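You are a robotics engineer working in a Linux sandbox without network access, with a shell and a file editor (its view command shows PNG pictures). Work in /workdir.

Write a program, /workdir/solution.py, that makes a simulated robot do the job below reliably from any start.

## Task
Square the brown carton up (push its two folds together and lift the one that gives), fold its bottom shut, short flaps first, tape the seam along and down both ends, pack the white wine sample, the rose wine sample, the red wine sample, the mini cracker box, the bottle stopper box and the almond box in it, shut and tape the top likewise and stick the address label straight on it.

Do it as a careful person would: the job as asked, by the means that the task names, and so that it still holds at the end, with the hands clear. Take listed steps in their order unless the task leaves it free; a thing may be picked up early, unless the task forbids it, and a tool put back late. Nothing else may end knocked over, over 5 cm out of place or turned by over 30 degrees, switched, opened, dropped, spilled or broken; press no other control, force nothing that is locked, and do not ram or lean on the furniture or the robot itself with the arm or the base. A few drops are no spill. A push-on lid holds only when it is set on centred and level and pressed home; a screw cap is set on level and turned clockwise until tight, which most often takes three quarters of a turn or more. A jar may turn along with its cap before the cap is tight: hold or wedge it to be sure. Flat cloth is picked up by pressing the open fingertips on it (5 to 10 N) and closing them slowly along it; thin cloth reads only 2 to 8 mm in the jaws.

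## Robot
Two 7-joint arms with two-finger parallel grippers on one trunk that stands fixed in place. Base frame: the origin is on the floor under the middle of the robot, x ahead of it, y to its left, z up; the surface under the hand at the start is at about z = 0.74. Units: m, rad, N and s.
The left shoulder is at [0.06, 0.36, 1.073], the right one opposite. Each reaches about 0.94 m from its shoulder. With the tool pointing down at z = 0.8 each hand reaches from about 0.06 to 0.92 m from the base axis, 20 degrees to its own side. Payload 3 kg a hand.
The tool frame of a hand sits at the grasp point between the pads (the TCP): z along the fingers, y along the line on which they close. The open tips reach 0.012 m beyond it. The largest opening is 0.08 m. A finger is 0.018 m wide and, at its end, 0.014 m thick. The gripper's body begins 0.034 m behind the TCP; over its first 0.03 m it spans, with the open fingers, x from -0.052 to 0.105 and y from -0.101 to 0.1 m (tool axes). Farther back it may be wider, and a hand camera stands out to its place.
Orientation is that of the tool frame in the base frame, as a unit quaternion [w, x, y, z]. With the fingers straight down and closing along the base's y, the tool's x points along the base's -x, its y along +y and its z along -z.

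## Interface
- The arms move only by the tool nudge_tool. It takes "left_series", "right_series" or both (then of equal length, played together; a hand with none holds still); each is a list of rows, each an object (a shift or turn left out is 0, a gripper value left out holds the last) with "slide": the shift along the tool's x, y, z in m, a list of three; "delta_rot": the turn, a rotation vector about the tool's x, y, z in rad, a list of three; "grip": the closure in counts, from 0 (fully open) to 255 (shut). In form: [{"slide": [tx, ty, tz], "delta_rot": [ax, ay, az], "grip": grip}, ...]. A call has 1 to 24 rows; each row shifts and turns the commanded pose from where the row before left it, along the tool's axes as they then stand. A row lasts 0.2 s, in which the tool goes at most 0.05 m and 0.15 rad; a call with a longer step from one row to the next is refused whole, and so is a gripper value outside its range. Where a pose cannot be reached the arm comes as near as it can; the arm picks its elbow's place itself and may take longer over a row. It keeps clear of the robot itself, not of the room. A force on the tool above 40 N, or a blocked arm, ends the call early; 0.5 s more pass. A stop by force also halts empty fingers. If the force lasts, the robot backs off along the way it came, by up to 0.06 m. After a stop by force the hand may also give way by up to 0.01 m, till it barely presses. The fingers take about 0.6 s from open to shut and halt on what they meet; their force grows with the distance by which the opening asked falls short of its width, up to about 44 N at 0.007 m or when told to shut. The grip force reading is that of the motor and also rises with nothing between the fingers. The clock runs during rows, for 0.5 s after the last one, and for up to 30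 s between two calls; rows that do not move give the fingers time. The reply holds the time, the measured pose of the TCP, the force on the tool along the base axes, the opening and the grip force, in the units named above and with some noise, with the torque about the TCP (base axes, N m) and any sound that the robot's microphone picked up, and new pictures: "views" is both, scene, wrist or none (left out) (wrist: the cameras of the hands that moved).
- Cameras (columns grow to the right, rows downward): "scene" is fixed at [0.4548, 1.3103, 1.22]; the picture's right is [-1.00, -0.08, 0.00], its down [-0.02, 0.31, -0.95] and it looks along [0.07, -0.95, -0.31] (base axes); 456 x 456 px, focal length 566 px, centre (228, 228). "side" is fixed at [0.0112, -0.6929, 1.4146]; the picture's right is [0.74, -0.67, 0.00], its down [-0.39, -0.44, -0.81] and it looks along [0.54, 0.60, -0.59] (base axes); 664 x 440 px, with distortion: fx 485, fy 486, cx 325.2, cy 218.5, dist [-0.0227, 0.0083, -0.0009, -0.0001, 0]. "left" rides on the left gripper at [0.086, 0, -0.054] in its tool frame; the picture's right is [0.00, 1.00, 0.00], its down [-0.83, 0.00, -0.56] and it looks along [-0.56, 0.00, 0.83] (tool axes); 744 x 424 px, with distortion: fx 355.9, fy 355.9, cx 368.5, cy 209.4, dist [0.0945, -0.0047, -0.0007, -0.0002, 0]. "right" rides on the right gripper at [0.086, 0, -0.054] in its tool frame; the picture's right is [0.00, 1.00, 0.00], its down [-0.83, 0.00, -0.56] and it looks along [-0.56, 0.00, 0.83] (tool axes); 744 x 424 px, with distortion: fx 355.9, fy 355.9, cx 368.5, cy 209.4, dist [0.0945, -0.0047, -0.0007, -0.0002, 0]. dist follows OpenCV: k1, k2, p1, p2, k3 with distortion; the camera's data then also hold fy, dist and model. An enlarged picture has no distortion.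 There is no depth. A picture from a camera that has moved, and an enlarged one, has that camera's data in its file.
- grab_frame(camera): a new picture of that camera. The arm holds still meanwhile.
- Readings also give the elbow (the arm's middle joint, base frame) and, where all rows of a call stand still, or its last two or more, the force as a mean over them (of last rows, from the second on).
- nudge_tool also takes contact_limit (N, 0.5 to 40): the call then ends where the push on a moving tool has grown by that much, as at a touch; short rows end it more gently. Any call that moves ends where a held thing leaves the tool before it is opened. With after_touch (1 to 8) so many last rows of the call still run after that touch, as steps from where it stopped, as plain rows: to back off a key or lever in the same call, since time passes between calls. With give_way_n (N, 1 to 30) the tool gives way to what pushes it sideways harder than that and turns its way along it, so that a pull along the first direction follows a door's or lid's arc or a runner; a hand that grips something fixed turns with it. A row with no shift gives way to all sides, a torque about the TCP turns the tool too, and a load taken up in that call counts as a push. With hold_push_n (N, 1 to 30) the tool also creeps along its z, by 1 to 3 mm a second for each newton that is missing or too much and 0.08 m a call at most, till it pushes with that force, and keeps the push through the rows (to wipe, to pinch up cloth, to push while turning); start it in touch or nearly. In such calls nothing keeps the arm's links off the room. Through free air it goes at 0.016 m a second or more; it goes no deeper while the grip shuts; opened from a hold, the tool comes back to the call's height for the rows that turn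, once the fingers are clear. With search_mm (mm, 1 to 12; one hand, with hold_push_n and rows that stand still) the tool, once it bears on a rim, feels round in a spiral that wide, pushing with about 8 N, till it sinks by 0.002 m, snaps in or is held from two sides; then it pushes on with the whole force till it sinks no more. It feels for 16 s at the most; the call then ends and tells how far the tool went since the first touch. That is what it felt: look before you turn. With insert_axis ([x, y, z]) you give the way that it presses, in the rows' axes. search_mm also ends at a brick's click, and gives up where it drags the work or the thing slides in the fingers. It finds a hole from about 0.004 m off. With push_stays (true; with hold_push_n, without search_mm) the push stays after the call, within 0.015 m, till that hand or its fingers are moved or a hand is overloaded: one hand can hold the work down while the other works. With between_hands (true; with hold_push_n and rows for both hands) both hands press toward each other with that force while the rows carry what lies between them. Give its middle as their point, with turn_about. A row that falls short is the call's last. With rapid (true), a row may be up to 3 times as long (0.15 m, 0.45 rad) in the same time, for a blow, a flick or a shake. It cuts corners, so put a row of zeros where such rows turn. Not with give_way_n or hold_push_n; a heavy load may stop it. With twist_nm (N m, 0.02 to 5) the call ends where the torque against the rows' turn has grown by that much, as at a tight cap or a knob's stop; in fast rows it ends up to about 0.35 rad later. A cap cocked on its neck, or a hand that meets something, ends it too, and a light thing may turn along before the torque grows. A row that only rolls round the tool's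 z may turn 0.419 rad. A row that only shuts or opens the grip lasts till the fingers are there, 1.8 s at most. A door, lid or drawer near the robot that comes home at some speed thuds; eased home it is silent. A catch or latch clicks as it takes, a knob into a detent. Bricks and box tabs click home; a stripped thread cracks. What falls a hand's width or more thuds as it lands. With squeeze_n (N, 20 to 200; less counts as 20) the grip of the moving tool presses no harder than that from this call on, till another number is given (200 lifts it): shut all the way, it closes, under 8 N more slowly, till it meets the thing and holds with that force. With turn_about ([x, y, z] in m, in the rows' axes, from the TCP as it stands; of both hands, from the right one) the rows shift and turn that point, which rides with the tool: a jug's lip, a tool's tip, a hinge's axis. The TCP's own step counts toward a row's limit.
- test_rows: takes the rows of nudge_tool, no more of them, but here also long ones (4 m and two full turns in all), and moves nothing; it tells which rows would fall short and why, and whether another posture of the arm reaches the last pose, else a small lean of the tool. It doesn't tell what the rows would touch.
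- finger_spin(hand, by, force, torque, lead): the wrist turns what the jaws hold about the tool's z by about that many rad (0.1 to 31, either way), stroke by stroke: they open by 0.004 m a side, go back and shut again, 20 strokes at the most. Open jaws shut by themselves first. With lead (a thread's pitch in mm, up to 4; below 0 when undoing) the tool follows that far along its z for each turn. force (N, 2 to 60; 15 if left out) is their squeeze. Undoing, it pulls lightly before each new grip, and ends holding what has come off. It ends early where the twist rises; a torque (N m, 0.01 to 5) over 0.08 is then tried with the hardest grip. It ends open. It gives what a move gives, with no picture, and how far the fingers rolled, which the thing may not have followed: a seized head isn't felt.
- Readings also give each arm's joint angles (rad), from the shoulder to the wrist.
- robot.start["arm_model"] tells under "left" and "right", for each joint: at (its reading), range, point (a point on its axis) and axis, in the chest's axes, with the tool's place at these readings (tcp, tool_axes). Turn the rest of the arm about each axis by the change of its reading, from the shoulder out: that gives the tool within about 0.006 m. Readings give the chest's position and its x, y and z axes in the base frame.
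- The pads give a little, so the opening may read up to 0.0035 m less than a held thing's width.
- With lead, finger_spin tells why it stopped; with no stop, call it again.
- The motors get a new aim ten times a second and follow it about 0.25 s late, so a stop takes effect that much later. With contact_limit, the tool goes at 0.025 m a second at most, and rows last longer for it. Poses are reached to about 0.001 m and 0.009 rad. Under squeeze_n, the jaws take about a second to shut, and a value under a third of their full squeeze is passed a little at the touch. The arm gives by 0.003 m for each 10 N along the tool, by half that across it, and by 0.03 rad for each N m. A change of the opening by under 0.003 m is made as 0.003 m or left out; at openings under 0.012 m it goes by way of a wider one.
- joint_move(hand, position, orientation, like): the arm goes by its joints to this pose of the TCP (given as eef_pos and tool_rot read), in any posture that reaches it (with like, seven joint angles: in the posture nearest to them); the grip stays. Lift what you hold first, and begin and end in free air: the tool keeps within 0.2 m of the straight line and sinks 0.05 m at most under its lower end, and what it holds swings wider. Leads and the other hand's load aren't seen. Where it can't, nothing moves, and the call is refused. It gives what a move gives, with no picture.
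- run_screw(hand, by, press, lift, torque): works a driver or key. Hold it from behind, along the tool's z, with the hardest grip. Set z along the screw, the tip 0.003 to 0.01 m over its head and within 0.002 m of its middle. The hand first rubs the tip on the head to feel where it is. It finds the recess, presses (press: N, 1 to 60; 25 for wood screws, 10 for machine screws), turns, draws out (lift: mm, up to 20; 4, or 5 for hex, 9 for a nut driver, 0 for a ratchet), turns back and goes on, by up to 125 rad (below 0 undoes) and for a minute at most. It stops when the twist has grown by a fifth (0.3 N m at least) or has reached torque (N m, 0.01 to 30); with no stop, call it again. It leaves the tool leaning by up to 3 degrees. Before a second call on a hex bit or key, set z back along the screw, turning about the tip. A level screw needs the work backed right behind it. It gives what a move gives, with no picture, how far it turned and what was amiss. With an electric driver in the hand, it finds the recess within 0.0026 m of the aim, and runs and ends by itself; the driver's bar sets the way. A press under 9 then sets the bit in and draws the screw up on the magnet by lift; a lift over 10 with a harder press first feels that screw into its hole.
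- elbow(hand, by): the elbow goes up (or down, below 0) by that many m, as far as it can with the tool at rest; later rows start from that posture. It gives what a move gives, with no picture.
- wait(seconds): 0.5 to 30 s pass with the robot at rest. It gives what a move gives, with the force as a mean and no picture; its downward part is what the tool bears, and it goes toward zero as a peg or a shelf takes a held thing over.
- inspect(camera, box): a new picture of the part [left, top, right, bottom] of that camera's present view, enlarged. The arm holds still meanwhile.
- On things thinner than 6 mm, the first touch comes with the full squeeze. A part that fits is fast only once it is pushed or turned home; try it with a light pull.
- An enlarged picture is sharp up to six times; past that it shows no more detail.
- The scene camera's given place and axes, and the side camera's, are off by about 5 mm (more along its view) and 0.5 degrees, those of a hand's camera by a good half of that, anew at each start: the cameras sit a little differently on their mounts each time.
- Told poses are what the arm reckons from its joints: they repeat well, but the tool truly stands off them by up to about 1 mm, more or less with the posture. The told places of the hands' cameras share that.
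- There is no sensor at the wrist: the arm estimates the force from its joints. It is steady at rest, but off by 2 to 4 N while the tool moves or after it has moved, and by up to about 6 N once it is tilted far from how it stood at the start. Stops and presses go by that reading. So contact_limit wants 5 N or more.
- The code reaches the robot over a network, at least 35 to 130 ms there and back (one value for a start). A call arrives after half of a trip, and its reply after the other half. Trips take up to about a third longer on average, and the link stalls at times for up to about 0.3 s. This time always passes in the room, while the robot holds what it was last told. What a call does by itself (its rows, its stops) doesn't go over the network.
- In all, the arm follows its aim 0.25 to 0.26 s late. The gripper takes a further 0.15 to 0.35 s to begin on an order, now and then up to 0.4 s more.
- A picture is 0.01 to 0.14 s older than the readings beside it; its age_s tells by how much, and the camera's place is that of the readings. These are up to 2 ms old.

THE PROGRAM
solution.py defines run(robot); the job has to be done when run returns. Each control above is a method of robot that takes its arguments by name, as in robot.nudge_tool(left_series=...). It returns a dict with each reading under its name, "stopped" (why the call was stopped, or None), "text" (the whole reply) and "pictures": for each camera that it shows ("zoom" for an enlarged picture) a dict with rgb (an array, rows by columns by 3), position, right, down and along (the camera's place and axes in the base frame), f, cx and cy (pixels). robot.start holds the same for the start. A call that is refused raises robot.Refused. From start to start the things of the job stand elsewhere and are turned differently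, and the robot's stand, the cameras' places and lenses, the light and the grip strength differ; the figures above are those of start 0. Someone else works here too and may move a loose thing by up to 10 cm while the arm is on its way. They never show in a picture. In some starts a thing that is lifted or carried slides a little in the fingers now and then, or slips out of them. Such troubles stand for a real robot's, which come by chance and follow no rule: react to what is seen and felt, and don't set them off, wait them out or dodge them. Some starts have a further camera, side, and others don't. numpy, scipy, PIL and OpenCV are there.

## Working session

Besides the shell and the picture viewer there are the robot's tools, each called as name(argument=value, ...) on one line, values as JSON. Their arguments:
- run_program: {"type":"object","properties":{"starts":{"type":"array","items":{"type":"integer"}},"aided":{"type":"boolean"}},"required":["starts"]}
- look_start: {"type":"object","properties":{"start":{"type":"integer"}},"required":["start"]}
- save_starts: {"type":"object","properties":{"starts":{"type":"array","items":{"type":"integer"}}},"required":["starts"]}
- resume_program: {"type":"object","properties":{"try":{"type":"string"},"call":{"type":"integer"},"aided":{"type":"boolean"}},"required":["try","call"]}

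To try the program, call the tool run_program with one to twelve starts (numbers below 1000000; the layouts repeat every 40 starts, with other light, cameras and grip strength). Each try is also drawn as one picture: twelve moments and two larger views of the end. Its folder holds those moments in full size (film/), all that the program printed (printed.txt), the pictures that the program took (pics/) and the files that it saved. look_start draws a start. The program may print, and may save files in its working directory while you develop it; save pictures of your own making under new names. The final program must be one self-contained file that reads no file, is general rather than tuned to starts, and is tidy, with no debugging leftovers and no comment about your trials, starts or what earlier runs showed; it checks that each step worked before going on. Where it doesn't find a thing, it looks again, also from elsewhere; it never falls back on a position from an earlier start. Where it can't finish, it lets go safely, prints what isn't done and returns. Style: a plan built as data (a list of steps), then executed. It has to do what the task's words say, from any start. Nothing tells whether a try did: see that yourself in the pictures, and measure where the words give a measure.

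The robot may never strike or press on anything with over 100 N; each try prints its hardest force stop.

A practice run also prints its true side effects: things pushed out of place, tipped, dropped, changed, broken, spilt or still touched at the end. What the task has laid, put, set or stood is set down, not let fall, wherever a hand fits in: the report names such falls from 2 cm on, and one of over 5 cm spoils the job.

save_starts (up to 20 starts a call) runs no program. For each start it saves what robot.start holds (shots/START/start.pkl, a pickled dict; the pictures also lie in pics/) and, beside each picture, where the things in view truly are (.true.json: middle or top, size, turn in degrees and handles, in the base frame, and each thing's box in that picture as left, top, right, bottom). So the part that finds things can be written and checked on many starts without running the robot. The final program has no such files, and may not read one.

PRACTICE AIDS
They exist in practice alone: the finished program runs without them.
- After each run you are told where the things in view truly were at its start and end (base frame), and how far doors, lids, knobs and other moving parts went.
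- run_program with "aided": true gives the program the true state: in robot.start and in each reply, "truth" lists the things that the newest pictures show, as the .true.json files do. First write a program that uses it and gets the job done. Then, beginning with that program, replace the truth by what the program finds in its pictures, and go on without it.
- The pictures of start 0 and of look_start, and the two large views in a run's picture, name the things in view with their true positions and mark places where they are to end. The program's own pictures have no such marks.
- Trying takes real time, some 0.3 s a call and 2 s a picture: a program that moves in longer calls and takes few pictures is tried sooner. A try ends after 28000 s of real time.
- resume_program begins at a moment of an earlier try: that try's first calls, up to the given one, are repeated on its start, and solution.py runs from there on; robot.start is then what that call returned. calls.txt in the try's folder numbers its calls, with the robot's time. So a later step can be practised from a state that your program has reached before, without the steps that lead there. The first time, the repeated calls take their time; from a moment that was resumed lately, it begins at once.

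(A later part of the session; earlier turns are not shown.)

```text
truly, parts that move: brown carton right wall turns from 90 (shut) to 0 (open) degrees: 2 at the start, 2 to 135 on the way, 89.8 at the end; brown carton back wall turns from 90 (shut) to 0 (open) degrees: 178 at the start, 45 to 178 on the way, 90.2 at the end; brown carton right top flap turns from 90 (shut) to 0 (open) degrees: -0 at the start, -0 to 120.3 on the way, 89.9 at the end; brown carton back top flap turns from 90 (shut) to 0 (open) degrees: 0 at the start, 0 to 90.2 on the way, 90.2 at the end; brown carton right bottom flap turns from 90 (shut) to 0 (open) degrees: -0 at the start, -0 to 118.6 on the way, 89.7 at the end; brown carton back bottom flap turns from 90 (shut) to 0 (open) degrees: 0 at the start, -2.8 to 90.3 on the way, 90 at the end; brown carton left wall turns from 90 (shut) to 0 (open) degrees: 2 at the start, 2 to 112.5 on the way, 89.8 at the end; brown carton left top flap turns from 90 (shut) to 0 (open) degrees: 0 at the start, -1.1 to 118.4 on the way, 89.9 at the end
make room: stopped in row 7 (right hand): the held thing left the tool; the commanded pose is now the measured one
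tape the top: stopped in row 7 (right hand): the held thing left the tool; the commanded pose is now the measured one
The parcel is packed, taped and labelled.

start 260: the program ran to its end; ended at 1336 s after 661 calls; force stops 1, the hardest at 48 N; side effects: none; picture: runs/119_start260/film.png
truly, at the start (base frame, m): brown carton middle [0.623, -0.07, 0.742], turned -134.0 degrees; white wine sample middle [0.67, 0.315, 0.758], turned 144.0 degrees; brown carton inside top [0.591, -0.039, 0.828], turned -134.0 degrees; rose wine sample middle [0.554, 0.299, 0.758], turned -108.0 degrees; red wine sample middle [0.888, 0.209, 0.758], turned 13.0 degrees; mini cracker box middle [0.763, 0.157, 0.757], turned -61.0 degrees; bottle stopper box middle [0.592, 0.165, 0.756], turned -28.0 degrees; almond box middle [0.779, 0.278, 0.755], turned 15.0 degrees; address label middle [0.513, -0.606, 0.815], turned -90.0 degrees; brown carton back wall middle [0.505, -0.192, 0.752], turned to 178.0 degrees (shut 90.0, open 0.0); brown carton back bottom flap middle [0.437, -0.127, 0.752], turned to 0.0 degrees (shut 90.0, open 0.0); brown carton right wall middle [0.481, -0.218, 0.745], turned to 2.0 degrees (shut 90.0, open 0.0); brown carton back top flap middle [0.573, -0.257, 0.752], turned to 0.0 degrees (shut 90.0, open 0.0); brown carton right bottom flap middle [0.416, -0.155, 0.745], turned to -0.0 degrees (shut 90.0, open 0.0); brown carton left wall middle [0.647, -0.044, 0.749], turned to 2.0 degrees (shut 90.0, open 0.0); brown carton front bottom flap middle [0.555, -0.005, 0.742], turned to 0.0 degrees (shut 90.0, open 0.0)
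truly, at the end (base frame, m): brown carton middle [0.597, 0.206, 0.792], turned -5.0 degrees; white wine sample middle [0.684, 0.09, 0.765], turned 85.0 degrees; brown carton inside top [0.59, 0.12, 0.748], turned -5.0 degrees; rose wine sample middle [0.489, 0.105, 0.765], turned -95.0 degrees; red wine sample middle [0.648, 0.091, 0.765], turned -95.0 degrees; mini cracker box middle [0.528, 0.101, 0.764], turned -95.0 degrees; bottle stopper box middle [0.591, 0.094, 0.759], turned -96.0 degrees; almond box middle [0.588, 0.097, 0.79], turned -95.0 degrees; address label middle [0.598, 0.078, 0.845], turned -96.0 degrees; label feeder middle [0.539, -0.606, 0.777], turned -90.0 degrees; red tape gun middle [0.63, -0.377, 0.769], turned -2.0 degrees
truly, parts that move: brown carton back wall turns from 90 (shut) to 0 (open) degrees: 178 at the start, 45.6 to 178 on the way, 90.1 at the end; brown carton back bottom flap turns from 90 (shut) to 0 (open) degrees: 0 at the start, -2.8 to 90.3 on the way, 90 at the end; brown carton right wall turns from 90 (shut) to 0 (open) degrees: 2 at the start, 2 to 134.4 on the way, 89.9 at the end; brown carton back top flap turns from 90 (shut) to 0 (open) degrees: 0 at the start, 0 to 90.3 on the way, 90.1 at the end; brown carton right bottom flap turns from 90 (shut) to 0 (open) degrees: -0 at the start, -0 to 118.6 on the way, 89.7 at the end; brown carton left wall turns from 90 (shut) to 0 (open) degrees: 2 at the start, 2 to 114.1 on the way, 89.9 at the end; brown carton front bottom flap turns from 90 (shut) to 0 (open) degrees: 0 at the start, -1.5 to 90.3 on the way, 90 at the end; brown carton right top flap turns from 90 (shut) to 0 (open) degrees: -0 at the start, -0.1 to 121.5 on the way, 89.9 at the end
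make room: stopped in row 13 (left hand): the held thing left the tool; the commanded pose is now the measured one
tape the top: stopped in row 3 (right hand): the force on the tool passed its limit at 48 N (the readings are from after the stop); the commanded pose is now the measured one
The parcel is packed, taped and labelled.

start 265: the program ran to its end; ended at 2165 s after 1034 calls; force stops 0; side effects: none; picture: runs/119_start265/film.png
truly, at the start (base frame, m): brown carton middle [0.607, -0.066, 0.742], turned -97.0 degrees; white wine sample middle [0.54, 0.101, 0.758], turned -17.0 degrees; brown carton inside top [0.563, -0.061, 0.828], turned -97.0 degrees; rose wine sample middle [0.849, 0.259, 0.758], turned -9.0 degrees; red wine sample middle [0.805, -0.175, 0.758], turned 164.0 degrees; mini cracker box middle [0.688, 0.286, 0.757], turned -72.0 degrees; bottle stopper box middle [0.76, 0.26, 0.756], turned 82.0 degrees; almond box middle [0.839, 0.16, 0.755], turned -3.0 degrees; address label middle [0.576, -0.612, 0.815], turned -97.0 degrees; brown carton back bottom flap middle [0.493, -0.224, 0.752], turned to 0.0 degrees (shut 90.0, open 0.0); brown carton right bottom flap middle [0.493, -0.259, 0.745], turned to -0.0 degrees (shut 90.0, open 0.0); brown carton back wall middle [0.587, -0.235, 0.752], turned to 178.0 degrees (shut 90.0, open 0.0); brown carton right wall middle [0.582, -0.27, 0.745], turned to 2.0 degrees (shut 90.0, open 0.0); brown carton front bottom flap middle [0.514, -0.055, 0.742], turned to 0.0 degrees (shut 90.0, open 0.0); brown carton back top flap middle [0.68, -0.246, 0.752], turned to 0.0 degrees (shut 90.0, open 0.0); brown carton right top flap middle [0.672, -0.281, 0.745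], turned to -0.0 degrees (shut 90.0, open 0.0)
truly, at the end (base frame, m): brown carton middle [0.613, 0.21, 0.792], turned -4.0 degrees; white wine sample middle [0.703, 0.098, 0.765], turned 87.0 degrees; brown carton inside top [0.607, 0.123, 0.748], turned -4.0 degrees; rose wine sample middle [0.509, 0.108, 0.765], turned -93.0 degrees; red wine sample middle [0.666, 0.099, 0.765], turned 87.0 degrees; mini cracker box middle [0.548, 0.107, 0.764], turned -93.0 degrees; bottle stopper box middle [0.608, 0.101, 0.759], turned -94.0 degrees; almond box middle [0.607, 0.103, 0.79], turned -94.0 degrees; address label middle [0.576, -0.612, 0.815], turned -97.0 degrees; label feeder middle [0.602, -0.615, 0.777], turned -97.0 degrees; brown carton front top flap middle [0.61, 0.175, 0.869], turned to 53.0 degrees (shut 90.0, open 0.0)
truly, parts that move: brown carton back bottom flap turns from 90 (shut) to 0 (open) degrees: 0 at the start, -2.8 to 90.3 on the way, 90 at the end; brown carton right bottom flap turns from 90 (shut) to 0 (open) degrees: -0 at the start, -0 to 121 on the way, 89.7 at the end; brown carton back wall turns from 90 (shut) to 0 (open) degrees: 178 at the start, 45 to 178 on the way, 90.1 at the end; brown carton right wall turns from 90 (shut) to 0 (open) degrees: 2 at the start, 2 to 135 on the way, 89.9 at the end; brown carton front bottom flap turns from 90 (shut) to 0 (open) degrees: 0 at the start, -1.5 to 90.3 on the way, 90 at the end; brown carton back top flap turns from 90 (shut) to 0 (open) degrees: 0 at the start, -0.1 to 89.6 on the way, 60 at the end; brown carton right top flap turns from 90 (shut) to 0 (open) degrees: -0 at the start, -0 to 121.4 on the way, 88 at the end; brown carton left bottom flap turns from 90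 (shut) to 0 (open) degrees: 0 at the start, 0 to 120 on the way, 89.7 at the end
tape the top: stopped in row 15 (right hand): the held thing left the tool; the commanded pose is now the measured one
tape the top: the tape gun is not to be seen
tape the top: the tape gun is not to be seen
tape the top: the tape gun is not to be seen
tape the top: the tape gun is not to be seen
tape the top: the tape gun is not to be seen
tape the top: the tape gun is not to be seen
tape the top: the tape gun is not to be seen
tape the top: the tape gun is not to be seen
tape the top: the tape gun is not to be seen
Not done: tape the top; put the tape gun back; stick the label on; press the label down; take the hands clear
```

```bash
cd /workdir; ls runs/119_start265 runs/119_start265/film; grep -n "left the tool" runs/119_start265/calls.txt | head; ls runs/119_start265/pics | wc -l; grep -n "passed its limit" runs/119_start260/calls.txt
```

```text
runs/119_start265:
calls.txt
film
film.png
pics
printed.txt
solution.py

runs/119_start265/film:
00_0s.png
01_70s.png
02_123s.png
03_198s.png
04_327s.png
05_507s.png
06_780s.png
07_967s.png
08_1191s.png
09_1480s.png
10_1846s.png
11_2165s.png
676
```

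View /workdir/runs/119_start265/film.png

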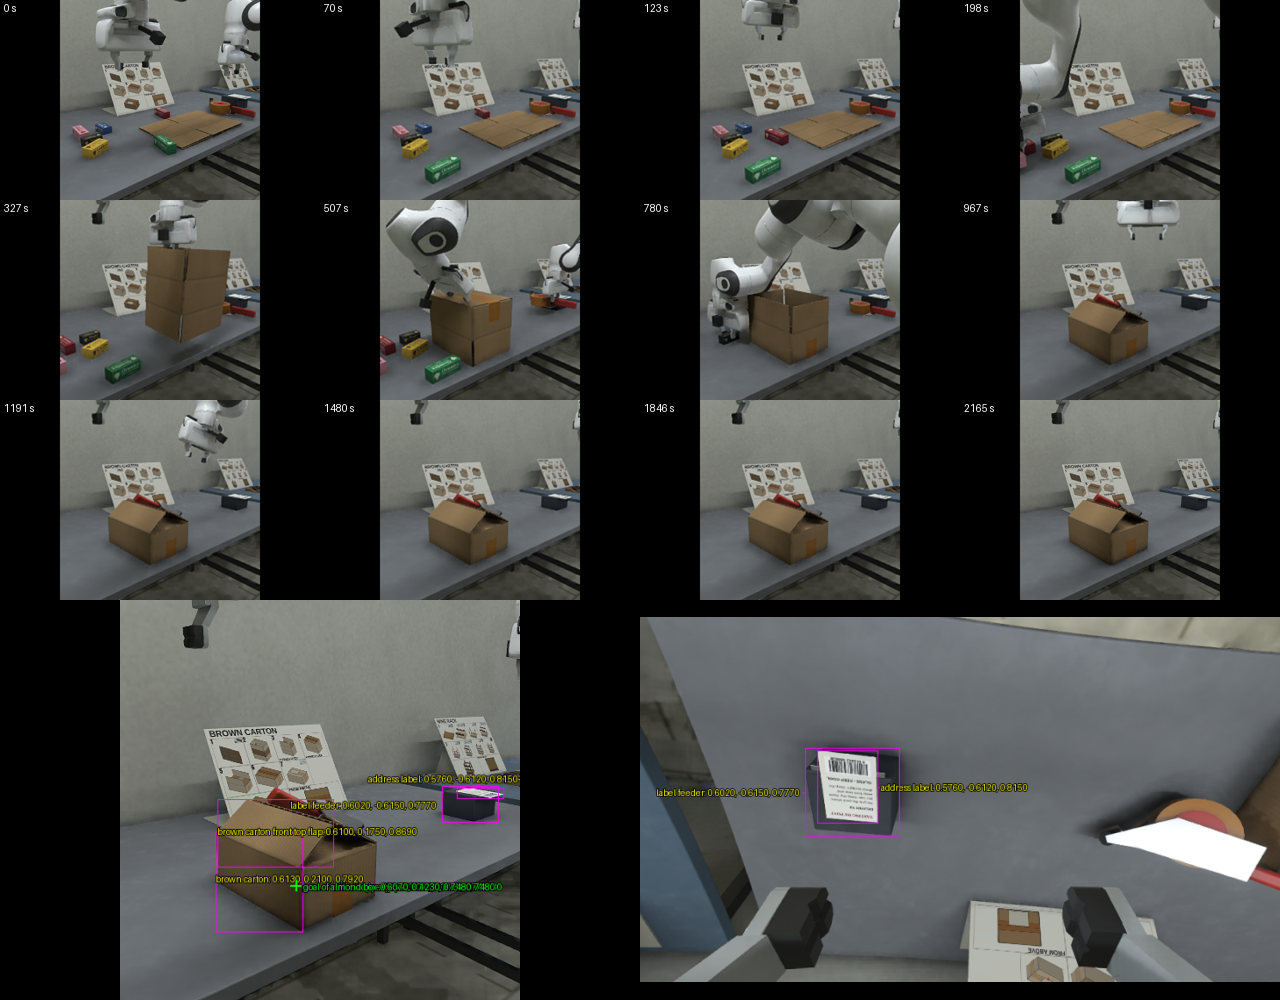

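```bash
cd /workdir && head -3 runs/119_start265/calls.txt; awk '$0 ~ /./' runs/119_start265/calls.txt | sed -n '440,520p' | cut -c1-150; ls runs/119_start265/pics | sed -n '200,290p' | tr '\n' ' '
```

```text
1 1.0 s nudge_tool
2 2.4 s joint_move
3 3.4 s nudge_tool
440 869.2 s nudge_tool
441 873.8 s joint_move
442 873.8 s grab_frame
443 875.6 s nudge_tool
444 878.2 s nudge_tool
445 880.1 s nudge_tool
446 882.2 s nudge_tool
447 884.6 s nudge_tool
448 885.8 s nudge_tool
449 886.7 s nudge_tool
450 888.5 s nudge_tool
451 891.3 s nudge_tool
452 895.9 s wait
453 898.1 s nudge_tool
454 900.0 s nudge_tool
455 900.1 s grab_frame
456 900.1 s grab_frame
457 902.4 s nudge_tool
458 904.6 s nudge_tool
459 906.9 s nudge_tool
460 909.7 s nudge_tool
461 914.2 s wait
462 916.4 s nudge_tool
463 918.4 s nudge_tool
464 918.4 s grab_frame
465 918.5 s grab_frame
466 918.8 s grab_frame
467 918.9 s grab_frame
468 919.0 s grab_frame
469 919.0 s grab_frame
470 920.4 s nudge_tool
471 924.3 s joint_move
472 925.5 s nudge_tool
473 925.5 s grab_frame
474 926.7 s nudge_tool
475 926.7 s grab_frame
476 929.0 s nudge_tool
477 931.2 s nudge_tool
478 932.5 s nudge_tool
479 933.3 s nudge_tool
480 936.6 s joint_move
481 938.2 s nudge_tool
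482 940.9 s nudge_tool
483 946.3 s nudge_tool
484 950.2 s nudge_tool
485 951.3 s nudge_tool
486 952.4 s nudge_tool
487 955.5 s joint_move
488 957.1 s nudge_tool
489 959.7 s joint_move
490 961.3 s joint_move
491 962.0 s joint_move
492 963.6 s nudge_tool
493 967.0 s joint_move
494 967.8 s nudge_tool
495 967.8 s grab_frame
496 970.6 s nudge_tool
497 970.6 s grab_frame
498 973.6 s nudge_tool
499 973.7 s grab_frame
500 976.4 s nudge_tool
501 976.5 s grab_frame
502 990.6 s joint_move
503 991.4 s nudge_tool
504 993.7 s nudge_tool
505 993.8 s grab_frame
506 993.8 s grab_frame
507 996.1 s nudge_tool
508 996.1 s grab_frame
509 996.2 s grab_frame
510 999.2 s nudge_tool
511 999.2 s grab_frame
512 999.3 s grab_frame
513 1002.0 s nudge_tool
514 1002.0 s grab_frame
515 1002.1 s grab_frame
516 1005.0 s nudge_tool
517 1019.5 s nudge_tool
518 1021.4 s nudge_tool
519 1021.5 s grab_frame
520 1021.5 s grab_frame
283_right.png 291_right.json 291_right.png 295_left.json 295_left.png 296_right.json 296_right.png 298_left.json 298_left.png 301_right.json 301_right.png 304_left.json 304_left.png 305_right.json 305_right.png 325_left.json 325_left.png 326_right.json 326_right.png 330_left.json 330_left.png 332_left.json 332_left.png 337_right.json 337_right.png 352_left.json 352_left.png 357_left.json 357_left.png 359_left.json 359_left.png 363_right.json 363_right.png 378_left.json 378_left.png 383_left.json 383_left.png 385_left.json 385_left.png 389_right.json 389_right.png 404_left.json 404_left.png 409_left.json 409_left.png 411_left.json 411_left.png 419_right.json 419_right.png 434_left.json 434_left.png 439_left.json 439_left.png 441_left.json 441_left.png 446_right.json 446_right.png 455_left.json 455_left.png 460_left.json 460_left.png 462_left.json 462_left.png 466_right.json 466_right.png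 476_left.json 476_left.png 479_left.json 479_left.png 480_right.json 480_right.png 492_right.json 492_right.png 505_left.json 505_left.png 506_right.json 506_right.png 515_left.json 515_left.png 516_right.json 516_right.png 517_left.json 517_left.png 518_right.json 518_right.png 519_left.json 519_left.png 520_right.json 520_right.png 524_right.json 524_right.png 
```

```bash
cd /workdir && cat src/j_tape.py
```

```text
# ---------------------------------------------------------------- taping
# The right hand holds the gun upright from the side and draws it from the far end toward the robot.

WALL, START, DOWN, STEEP = CORNER + ROLLER_RADIUS, 0.042, 0.046, 78
NOSE = IN_HAND @ (ROLLER - GRIP)
LEAVING = (-WALL - 0.025, -DOWN, 38), (-WALL - 0.035, -0.035, 35, 0.15)
GUN_BALLS = np.array([(*IN_HAND @ (vec(x, y, 0.029) - GRIP), radius) for x, y, radius in
                      ((0.036, 0.009, 0.058), (0.125, -0.036, 0.036), (-0.14, -0.018, 0.02))])
HANGING_BALLS = np.array([(0, 0, 0.17, 0.07), (0, 0, 0.26, 0.05)])


def roller_pose(box, along, up, lean, aside=0.0):
    """The hand's pose with the roller's middle at a place of the box, the handle leaning toward the robot."""
    rotation = aimed(box.across, UP * cos(lean) - box.along * sin(lean))
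    return box.at(along, -aside, up) - rotation @ NOSE, rotation


def ready_pose(box):
    """The gun upright beside the box, its roller low over the table."""
    return roller_pose(box, 0, TABLE + 0.08 - box.middle[2], 20, 0.16)


def passing_pose(box, along, aside):
    """The gun upright at a place beside the box, its roller level with the walls."""
    return roller_pose(box, along, min(-0.035, TABLE + 0.1 - box.middle[2]), 0, aside)


def coming_way(box):
    """The gun's way, low over the table, from beside the box to behind its far end."""
    return [ready_pose(box), *(passing_pose(box, WALL + 0.025, aside) for aside in (0.15, 0.015))]


def taping_stage(box):
    stops = (WALL, -START, -5), (WALL, 0.002, -5), (0.03, 0.01, 8), (-CORNER, 0.01, 48), (-WALL, -DOWN, STEEP), *LEAVING
    way = coming_way(box) + [roller_pose(box, *stop) for stop in stops]
    return Stage([(RIGHT, 0.022, way + way[:1])], [carried(GUN_BALLS, *way[1:])])


def taping_slack(box):
    """How far the right arm is from its full stretch behind the box, and the gun's butt from the left arm before it."""
    return min(0.785 - stretch(RIGHT, wrist(roller_pose(box, WALL + 0.018, -START, -5))),
               stretch(LEFT, box.at(-0.42)) - 0.135)


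def gun_fits(job, gun, gap):
    """Whether the gun has room to lie at a place. Its handle may overhang the table."""
    body = gun.outer(grid((-0.04, 0.15), (-0.06, 0.06), 0))
    return covered(body, job.eyes.places["table"], -gap).all() and room(place_balls(gun), job.eyes.others(GUN)) > gap


def turning_way(gun, hold, flat):
    """Three ways: they lift an upturned gun till it hangs, spin it and take it along, and lay it on its underside."""
    def arc(foot, advance, angle):
        return foot + (1 - cos(angle)) * advance + (TABLE + 0.31 - foot[2]) * sin(angle) * UP

    p, rotation = hold.pose(gun)
    last = flat.outer(gun.shape.grip * (1, -1, 1)) + 0.003 * UP, aimed(-UP, -hold.end * flat.along)
    laying = [(arc(last[0], 0.2 * flat.along, a), turn(flat.across, -0.42 * a) @ last[1]) for a in range(90, -1, -10)]
    advance = np.clip((laying[0][0] - p) @ gun.along, 0.1, 0.2) * gun.along
    lifting = [(arc(p, advance, a), rotation) for a in range(0, 91, 15)]
    tops = np.linspace(lifting[-1][0], laying[0][0], 4)
    return lifting, [(top, pose[1]) for top, pose in zip(tops, hold.onward(gun, last))], laying


def turning_ways(job, gun):
    """Holds, places and ways for turning an upturned gun over, the nearest places first."""
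    others = job.eyes.others(GUN)
    holds = [hold for hold in PLAIN_HOLDS if hold.suits(job.rig, gun, others)]
    flats = [Place(gun.at(*p[:2]), gun.yaw + p[2], FLAT_GUN)
             for p in grid(*[np.linspace(-0.2, 0.2, 11)] * 2, range(0, 360, 30))]
    flats.sort(key=lambda flat: math.dist(flat.at(0.065), gun.at(0.065)) + 0.001 * abs(wrap(flat.yaw)))
    for flat, hold in product(flats, holds):
        if (all(0.38 < stretch(hold.hand, flat.at(along)) < 0.76 for along in (-0.135, 0.065))
                and gun_fits(job, flat, 0.01)):
            lifting, hanging, laying = turning_way(gun, hold, flat)
            way = lifting + hanging + laying
            balls = np.vstack([hand_balls(0.05, *way), carried(HANGING_BALLS, *hanging[1:])])
            if abs(hold.twist(way[-1])) < 150 and room(balls, others) > 0.001 and job.rig.comfort(hold.hand, way) > 0.1:
                yield hold, flat, way


def turn_gun(job):
    """Turns an upturned gun over by the handle's end, which pivots between the pads. Tells whether there was room."""
    rig = job.rig
    for hold, flat, way in turning_ways(job, job.eyes.places[GUN]):
        log('    NOTE turn', hold.hand, flat.middle[:2], '%.0f' % flat.yaw)  # dev
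        if take(job, GUN, [hold], way[-1]):
            rig.move(hold.hand, *way[1:], pace=0.012, swing=0.1, pressing=True)
            job.eyes.places[GUN], job.held = flat, None
            rig.grip({hold.hand: OPEN})
            rig.shift(hold.hand, -0.06 * way[-1][1][:, 2], pace=0.005)
            job.eyes.locate(GUN)
        return True
    return False


def gun_suits(job, gun, *more):
    """Whether the right hand can take the gun from a place to the box, among the things on the table and some more."""
    return GUN_HOLD.suits(job.rig, gun, [*job.eyes.others(GUN), *more], ready_pose(job.spot))


def put_gun_away(job, coming):
    """Sees to it that the gun lies flat where it is easy to take, and out of the way of a coming stage."""
    busy = busy_room(coming(job))
    for _ in range(9):
        gun = job.eyes.places[GUN]
        if gun.shape is FLAT_GUN and room(busy, [gun]) > 0.002 and gun_suits(job, gun, job.spot):
            return
        if not (gun.shape is FLAT_GUN and move_thing(job, GUN, busy) or gun.shape is UPTURNED_GUN and turn_gun(job)
                or drag_thing(job, GUN)):
            job.eyes.locate(GUN)
            break
    raise Trouble("the tape gun cannot be got at")


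def press_flaps_shut(rig, box):
    shut = box.at(-0.02, 0, TIP - 0.004), aimed(-UP, -box.along)
    rig.grip({LEFT: OPEN})
    rig.swing(LEFT, moved(shut, 0.13 * UP + 0.12 * box.across), moved(shut, 0.1 * UP), shut)
    rig.move(LEFT, moved(shut, 0.1 * UP), moved(shut, 0.05 * UP))
    rig.move(LEFT, shut, pace=0.005, pressing=True)


def steady_box(rig, box):
    """Takes the left hand off the seam, and has it hold the box by its left flap."""
    rotation = leaning(box.across, 40, box.across)
    steady = box.at(-0.02, 0.055, 0.003) - TIP * rotation[:, 2], rotation
    rig.shift(LEFT, 0.04 * UP, pace=0.01)
    rig.shift(LEFT, 0.03 * UP + 0.05 * box.across - 0.03 * box.along)
    rig.move(LEFT, moved(steady, 0.04 * UP + 0.02 * box.across - 0.03 * box.along), moved(steady, 0.015 * UP))
    rig.move(LEFT, steady, pace=0.002, pressing=True)


def gun_shift(job):
    """How far the gun has slid and tipped in the hand, beyond what may be an error of the picture."""
    seat = job.eyes.gun_seat()
    slid, tipped = seat - np.clip(seat, (-0.002, -1), (0.002, 1))
    job.held = GUN, replace(GUN_HOLD, offset=min(slid, 0))
    return slid, tipped


def straighten_gun(rig, box):
    """From behind the box, lays the gun's plate against the box's side, which turns it back between the pads."""
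    (_, corner, behind), beside = coming_way(box), passing_pose(box, 0.075, 0.16)
    rig.move(RIGHT, corner, beside, pace=0.028)
    rig.move(RIGHT, passing_pose(box, 0.075, WIDTH / 2 + ROLLER[2] + 0.003), pace=0.004)
    rig.move(RIGHT, beside, corner, behind, pace=0.028)


def roller_lag(rig, width):
    """How far the roller is held off from its aim: the arm gives, and the handle prises the fingers wider apart."""
    now, sent = (p + rotation @ NOSE for p, rotation in (rig.pose(RIGHT), rig.aim[RIGHT]))
    return math.dist(now, sent) + 8 * max(0, rig.width(RIGHT) - width - 0.0003)


def roll_tape(job, slid, tipped):
    """Rolls the tape up the far end, along the seam and down the near end, and cuts it there."""
    rig, box, width = job.rig, replace(job.box), job.rig.width(RIGHT)
    give = np.interp(rig.squeeze(RIGHT), [24, 36], [0.003, 0])  # a weak grip yields, so the hand presses farther

    def at(along, up, lean):
        p, rotation = roller_pose(box, along, up, lean)
        return p - slid * rotation[:, 0], rotation @ turn(ACROSS, -tipped)

    def round_corner(stops, outward, pace):
        """Eases off while the roller is caught, and takes the box to reach that much farther."""
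        rig.move(RIGHT, *(at(*stop) for stop in stops), pace=pace, pressing=True)
        for _ in range(5):
            log('    lag %.1f' % (1000 * roller_lag(rig, width)))  # dev
            if roller_lag(rig, width) < 0.009:
                return
            box.middle = box.middle + outward
            rig.move(RIGHT, at(*stops[-1]), pressing=True)

    for more in np.interp(rig.squeeze(RIGHT), [21, 24], [0.008, 0]), 0.01, 0.015:
        presses = -0.018, -0.01, -0.004, 0, 0.004, *span(0.004, 0.007 + give + more, 0.008)
        rig.move(RIGHT, *(at(WALL - press, -START, -5) for press in presses), pace=0.028, pressing=True)
        if rig.heard("rip"):  # the tape's end has stuck
            break
    round_corner([(WALL - 0.005 - 2 * give - more, 0.004 - START, -5), (WALL - 0.005 - 3 * give - more, -0.01, -5),
                  *((CORNER + (0.007 - more) * cos(a) - 3 * give, 0.002 + 0.01 * sin(a), min(7, a / 5))
                    for a in range(0, 91, 15)),
                  (0.108, 0.011, 4)], 0.0015 * UP, 0.004)
    rig.move(RIGHT, at(0.095, 0.0105, 0), pace=0.004, pressing=True)
    box.middle = job.box.middle
    slid += at(0.095, 0.0135, 0)[0][2] - rig.pose(RIGHT)[0][2]  # the roller rests on the flaps: its height tells
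    log('    NOTE felt %.1f' % (1000 * slid))  # dev
    steady_box(rig, box)
    rig.move(RIGHT, *(at(s, 0.01, np.interp(s, [-CORNER, 0.03, 0.095], [48, 8, 0]))
                      for s in span(0.095, -CORNER, 0.01)),
             pace=0.02, pressing=True)
    round_corner([*((-CORNER - 0.012 * sin(a), 0.002 + 0.009 * cos(a), 48 + a / 3) for a in span(0, 90, 15)),
                  (-WALL + 0.003, -0.005, STEEP)], -0.003 * box.along, 0.008)
    press = 0.005 + give
    rig.move(RIGHT, at(-WALL + press - 0.001, -0.004, STEEP), at(-WALL + press, 2 * give - DOWN, STEEP),
             pace=0.004, pressing=True)
    log('    NOTE wall %.0f w%.1f' % (1000 * roller_lag(rig, width), give / 0.003))  # dev
    job.rolled = True
    for first, last in ((STEEP, 37), (37, 31)):
        rig.move(RIGHT, *(at(-WALL + np.interp(a, [43, STEEP], [0.003 + 3 * give, press]), give - DOWN, a)
                          for a in span(first, last, 2)), pace=0.008, pressing=True)
        if rig.heard("snap"):
            break
    rig.move(RIGHT, at(-WALL - 0.008, -DOWN, 37), *(roller_pose(box, *stop) for stop in LEAVING),
             *low_way(job, [roller_pose(box, *LEAVING[1]), ready_pose(job.box)])[::2], pace=0.028)


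def fetch_gun(job):
    """Brings the gun upright beside the box, while the left hand holds the flaps shut."""
    rig, ready = job.rig, ready_pose(job.box)
    if not take(job, GUN, [GUN_HOLD], ready):
        raise Trouble("the tape gun does not lie ready")
    press_flaps_shut(rig, job.box)
    carry(job, *GUN_HOLD.onward(job.eyes.places[GUN], ready))
    rig.call("elbow", hand=RIGHT, by=1.29 - rig.reading["right_elbow"][2])  # under a lower elbow the wrist flips


def use_gun(job):
    """Takes the gun round the box's far end and along the seam, unless it has slid in the hand, and back again."""
    rig, way = job.rig, [job.rig.aim[RIGHT], *coming_way(job.box)[1:]]
    if gun_shift(job)[0] < -0.03:
        return
    rig.move(RIGHT, *way[1:], pace=0.028)
    slid, tipped = gun_shift(job)
    if tipped > 3 or rig.squeeze(RIGHT) < 23:  # in a weak grip its own weight tips the gun
        straighten_gun(rig, job.box)
        slid, tipped = gun_shift(job)
    if abs(slid) < 0.004 and abs(tipped) < 15:
        roll_tape(job, slid, tipped)
    else:
        rig.move(RIGHT, *(moved(pose, 0.02 * UP) for pose in way[::-1]), pace=0.028)
    gun_shift(job)


def is_taped(job):
    job.eyes.box(HANDS, CREASED, SHUT)
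    return job.rolled and job.eyes.tape()


def tape_seam(job, coming):
    """Tapes the box's upper seam, and lays the gun clear of a coming stage."""
    if is_taped(job):
        return
    put_gun_away(job, lambda job: taping_stage(job.box))
    centre_box(job)
    fetch_gun(job)
    use_gun(job)
    put_at(job, gun_parking(job, busy_room(coming(job))) or job.eyes.places[GUN])
    job.rig.shift(LEFT, 0.02 * UP + 0.01 * job.box.across, 0.12 * UP + 0.15 * job.box.across)
    job.rig.move(LEFT, watch_pose(LEFT, job.box))
    if not is_taped(job):
        raise Trouble("the tape has a gap" if job.rolled else "the tape gun has slid in the hand")
    tape_pictures(job.box)  # dev
```

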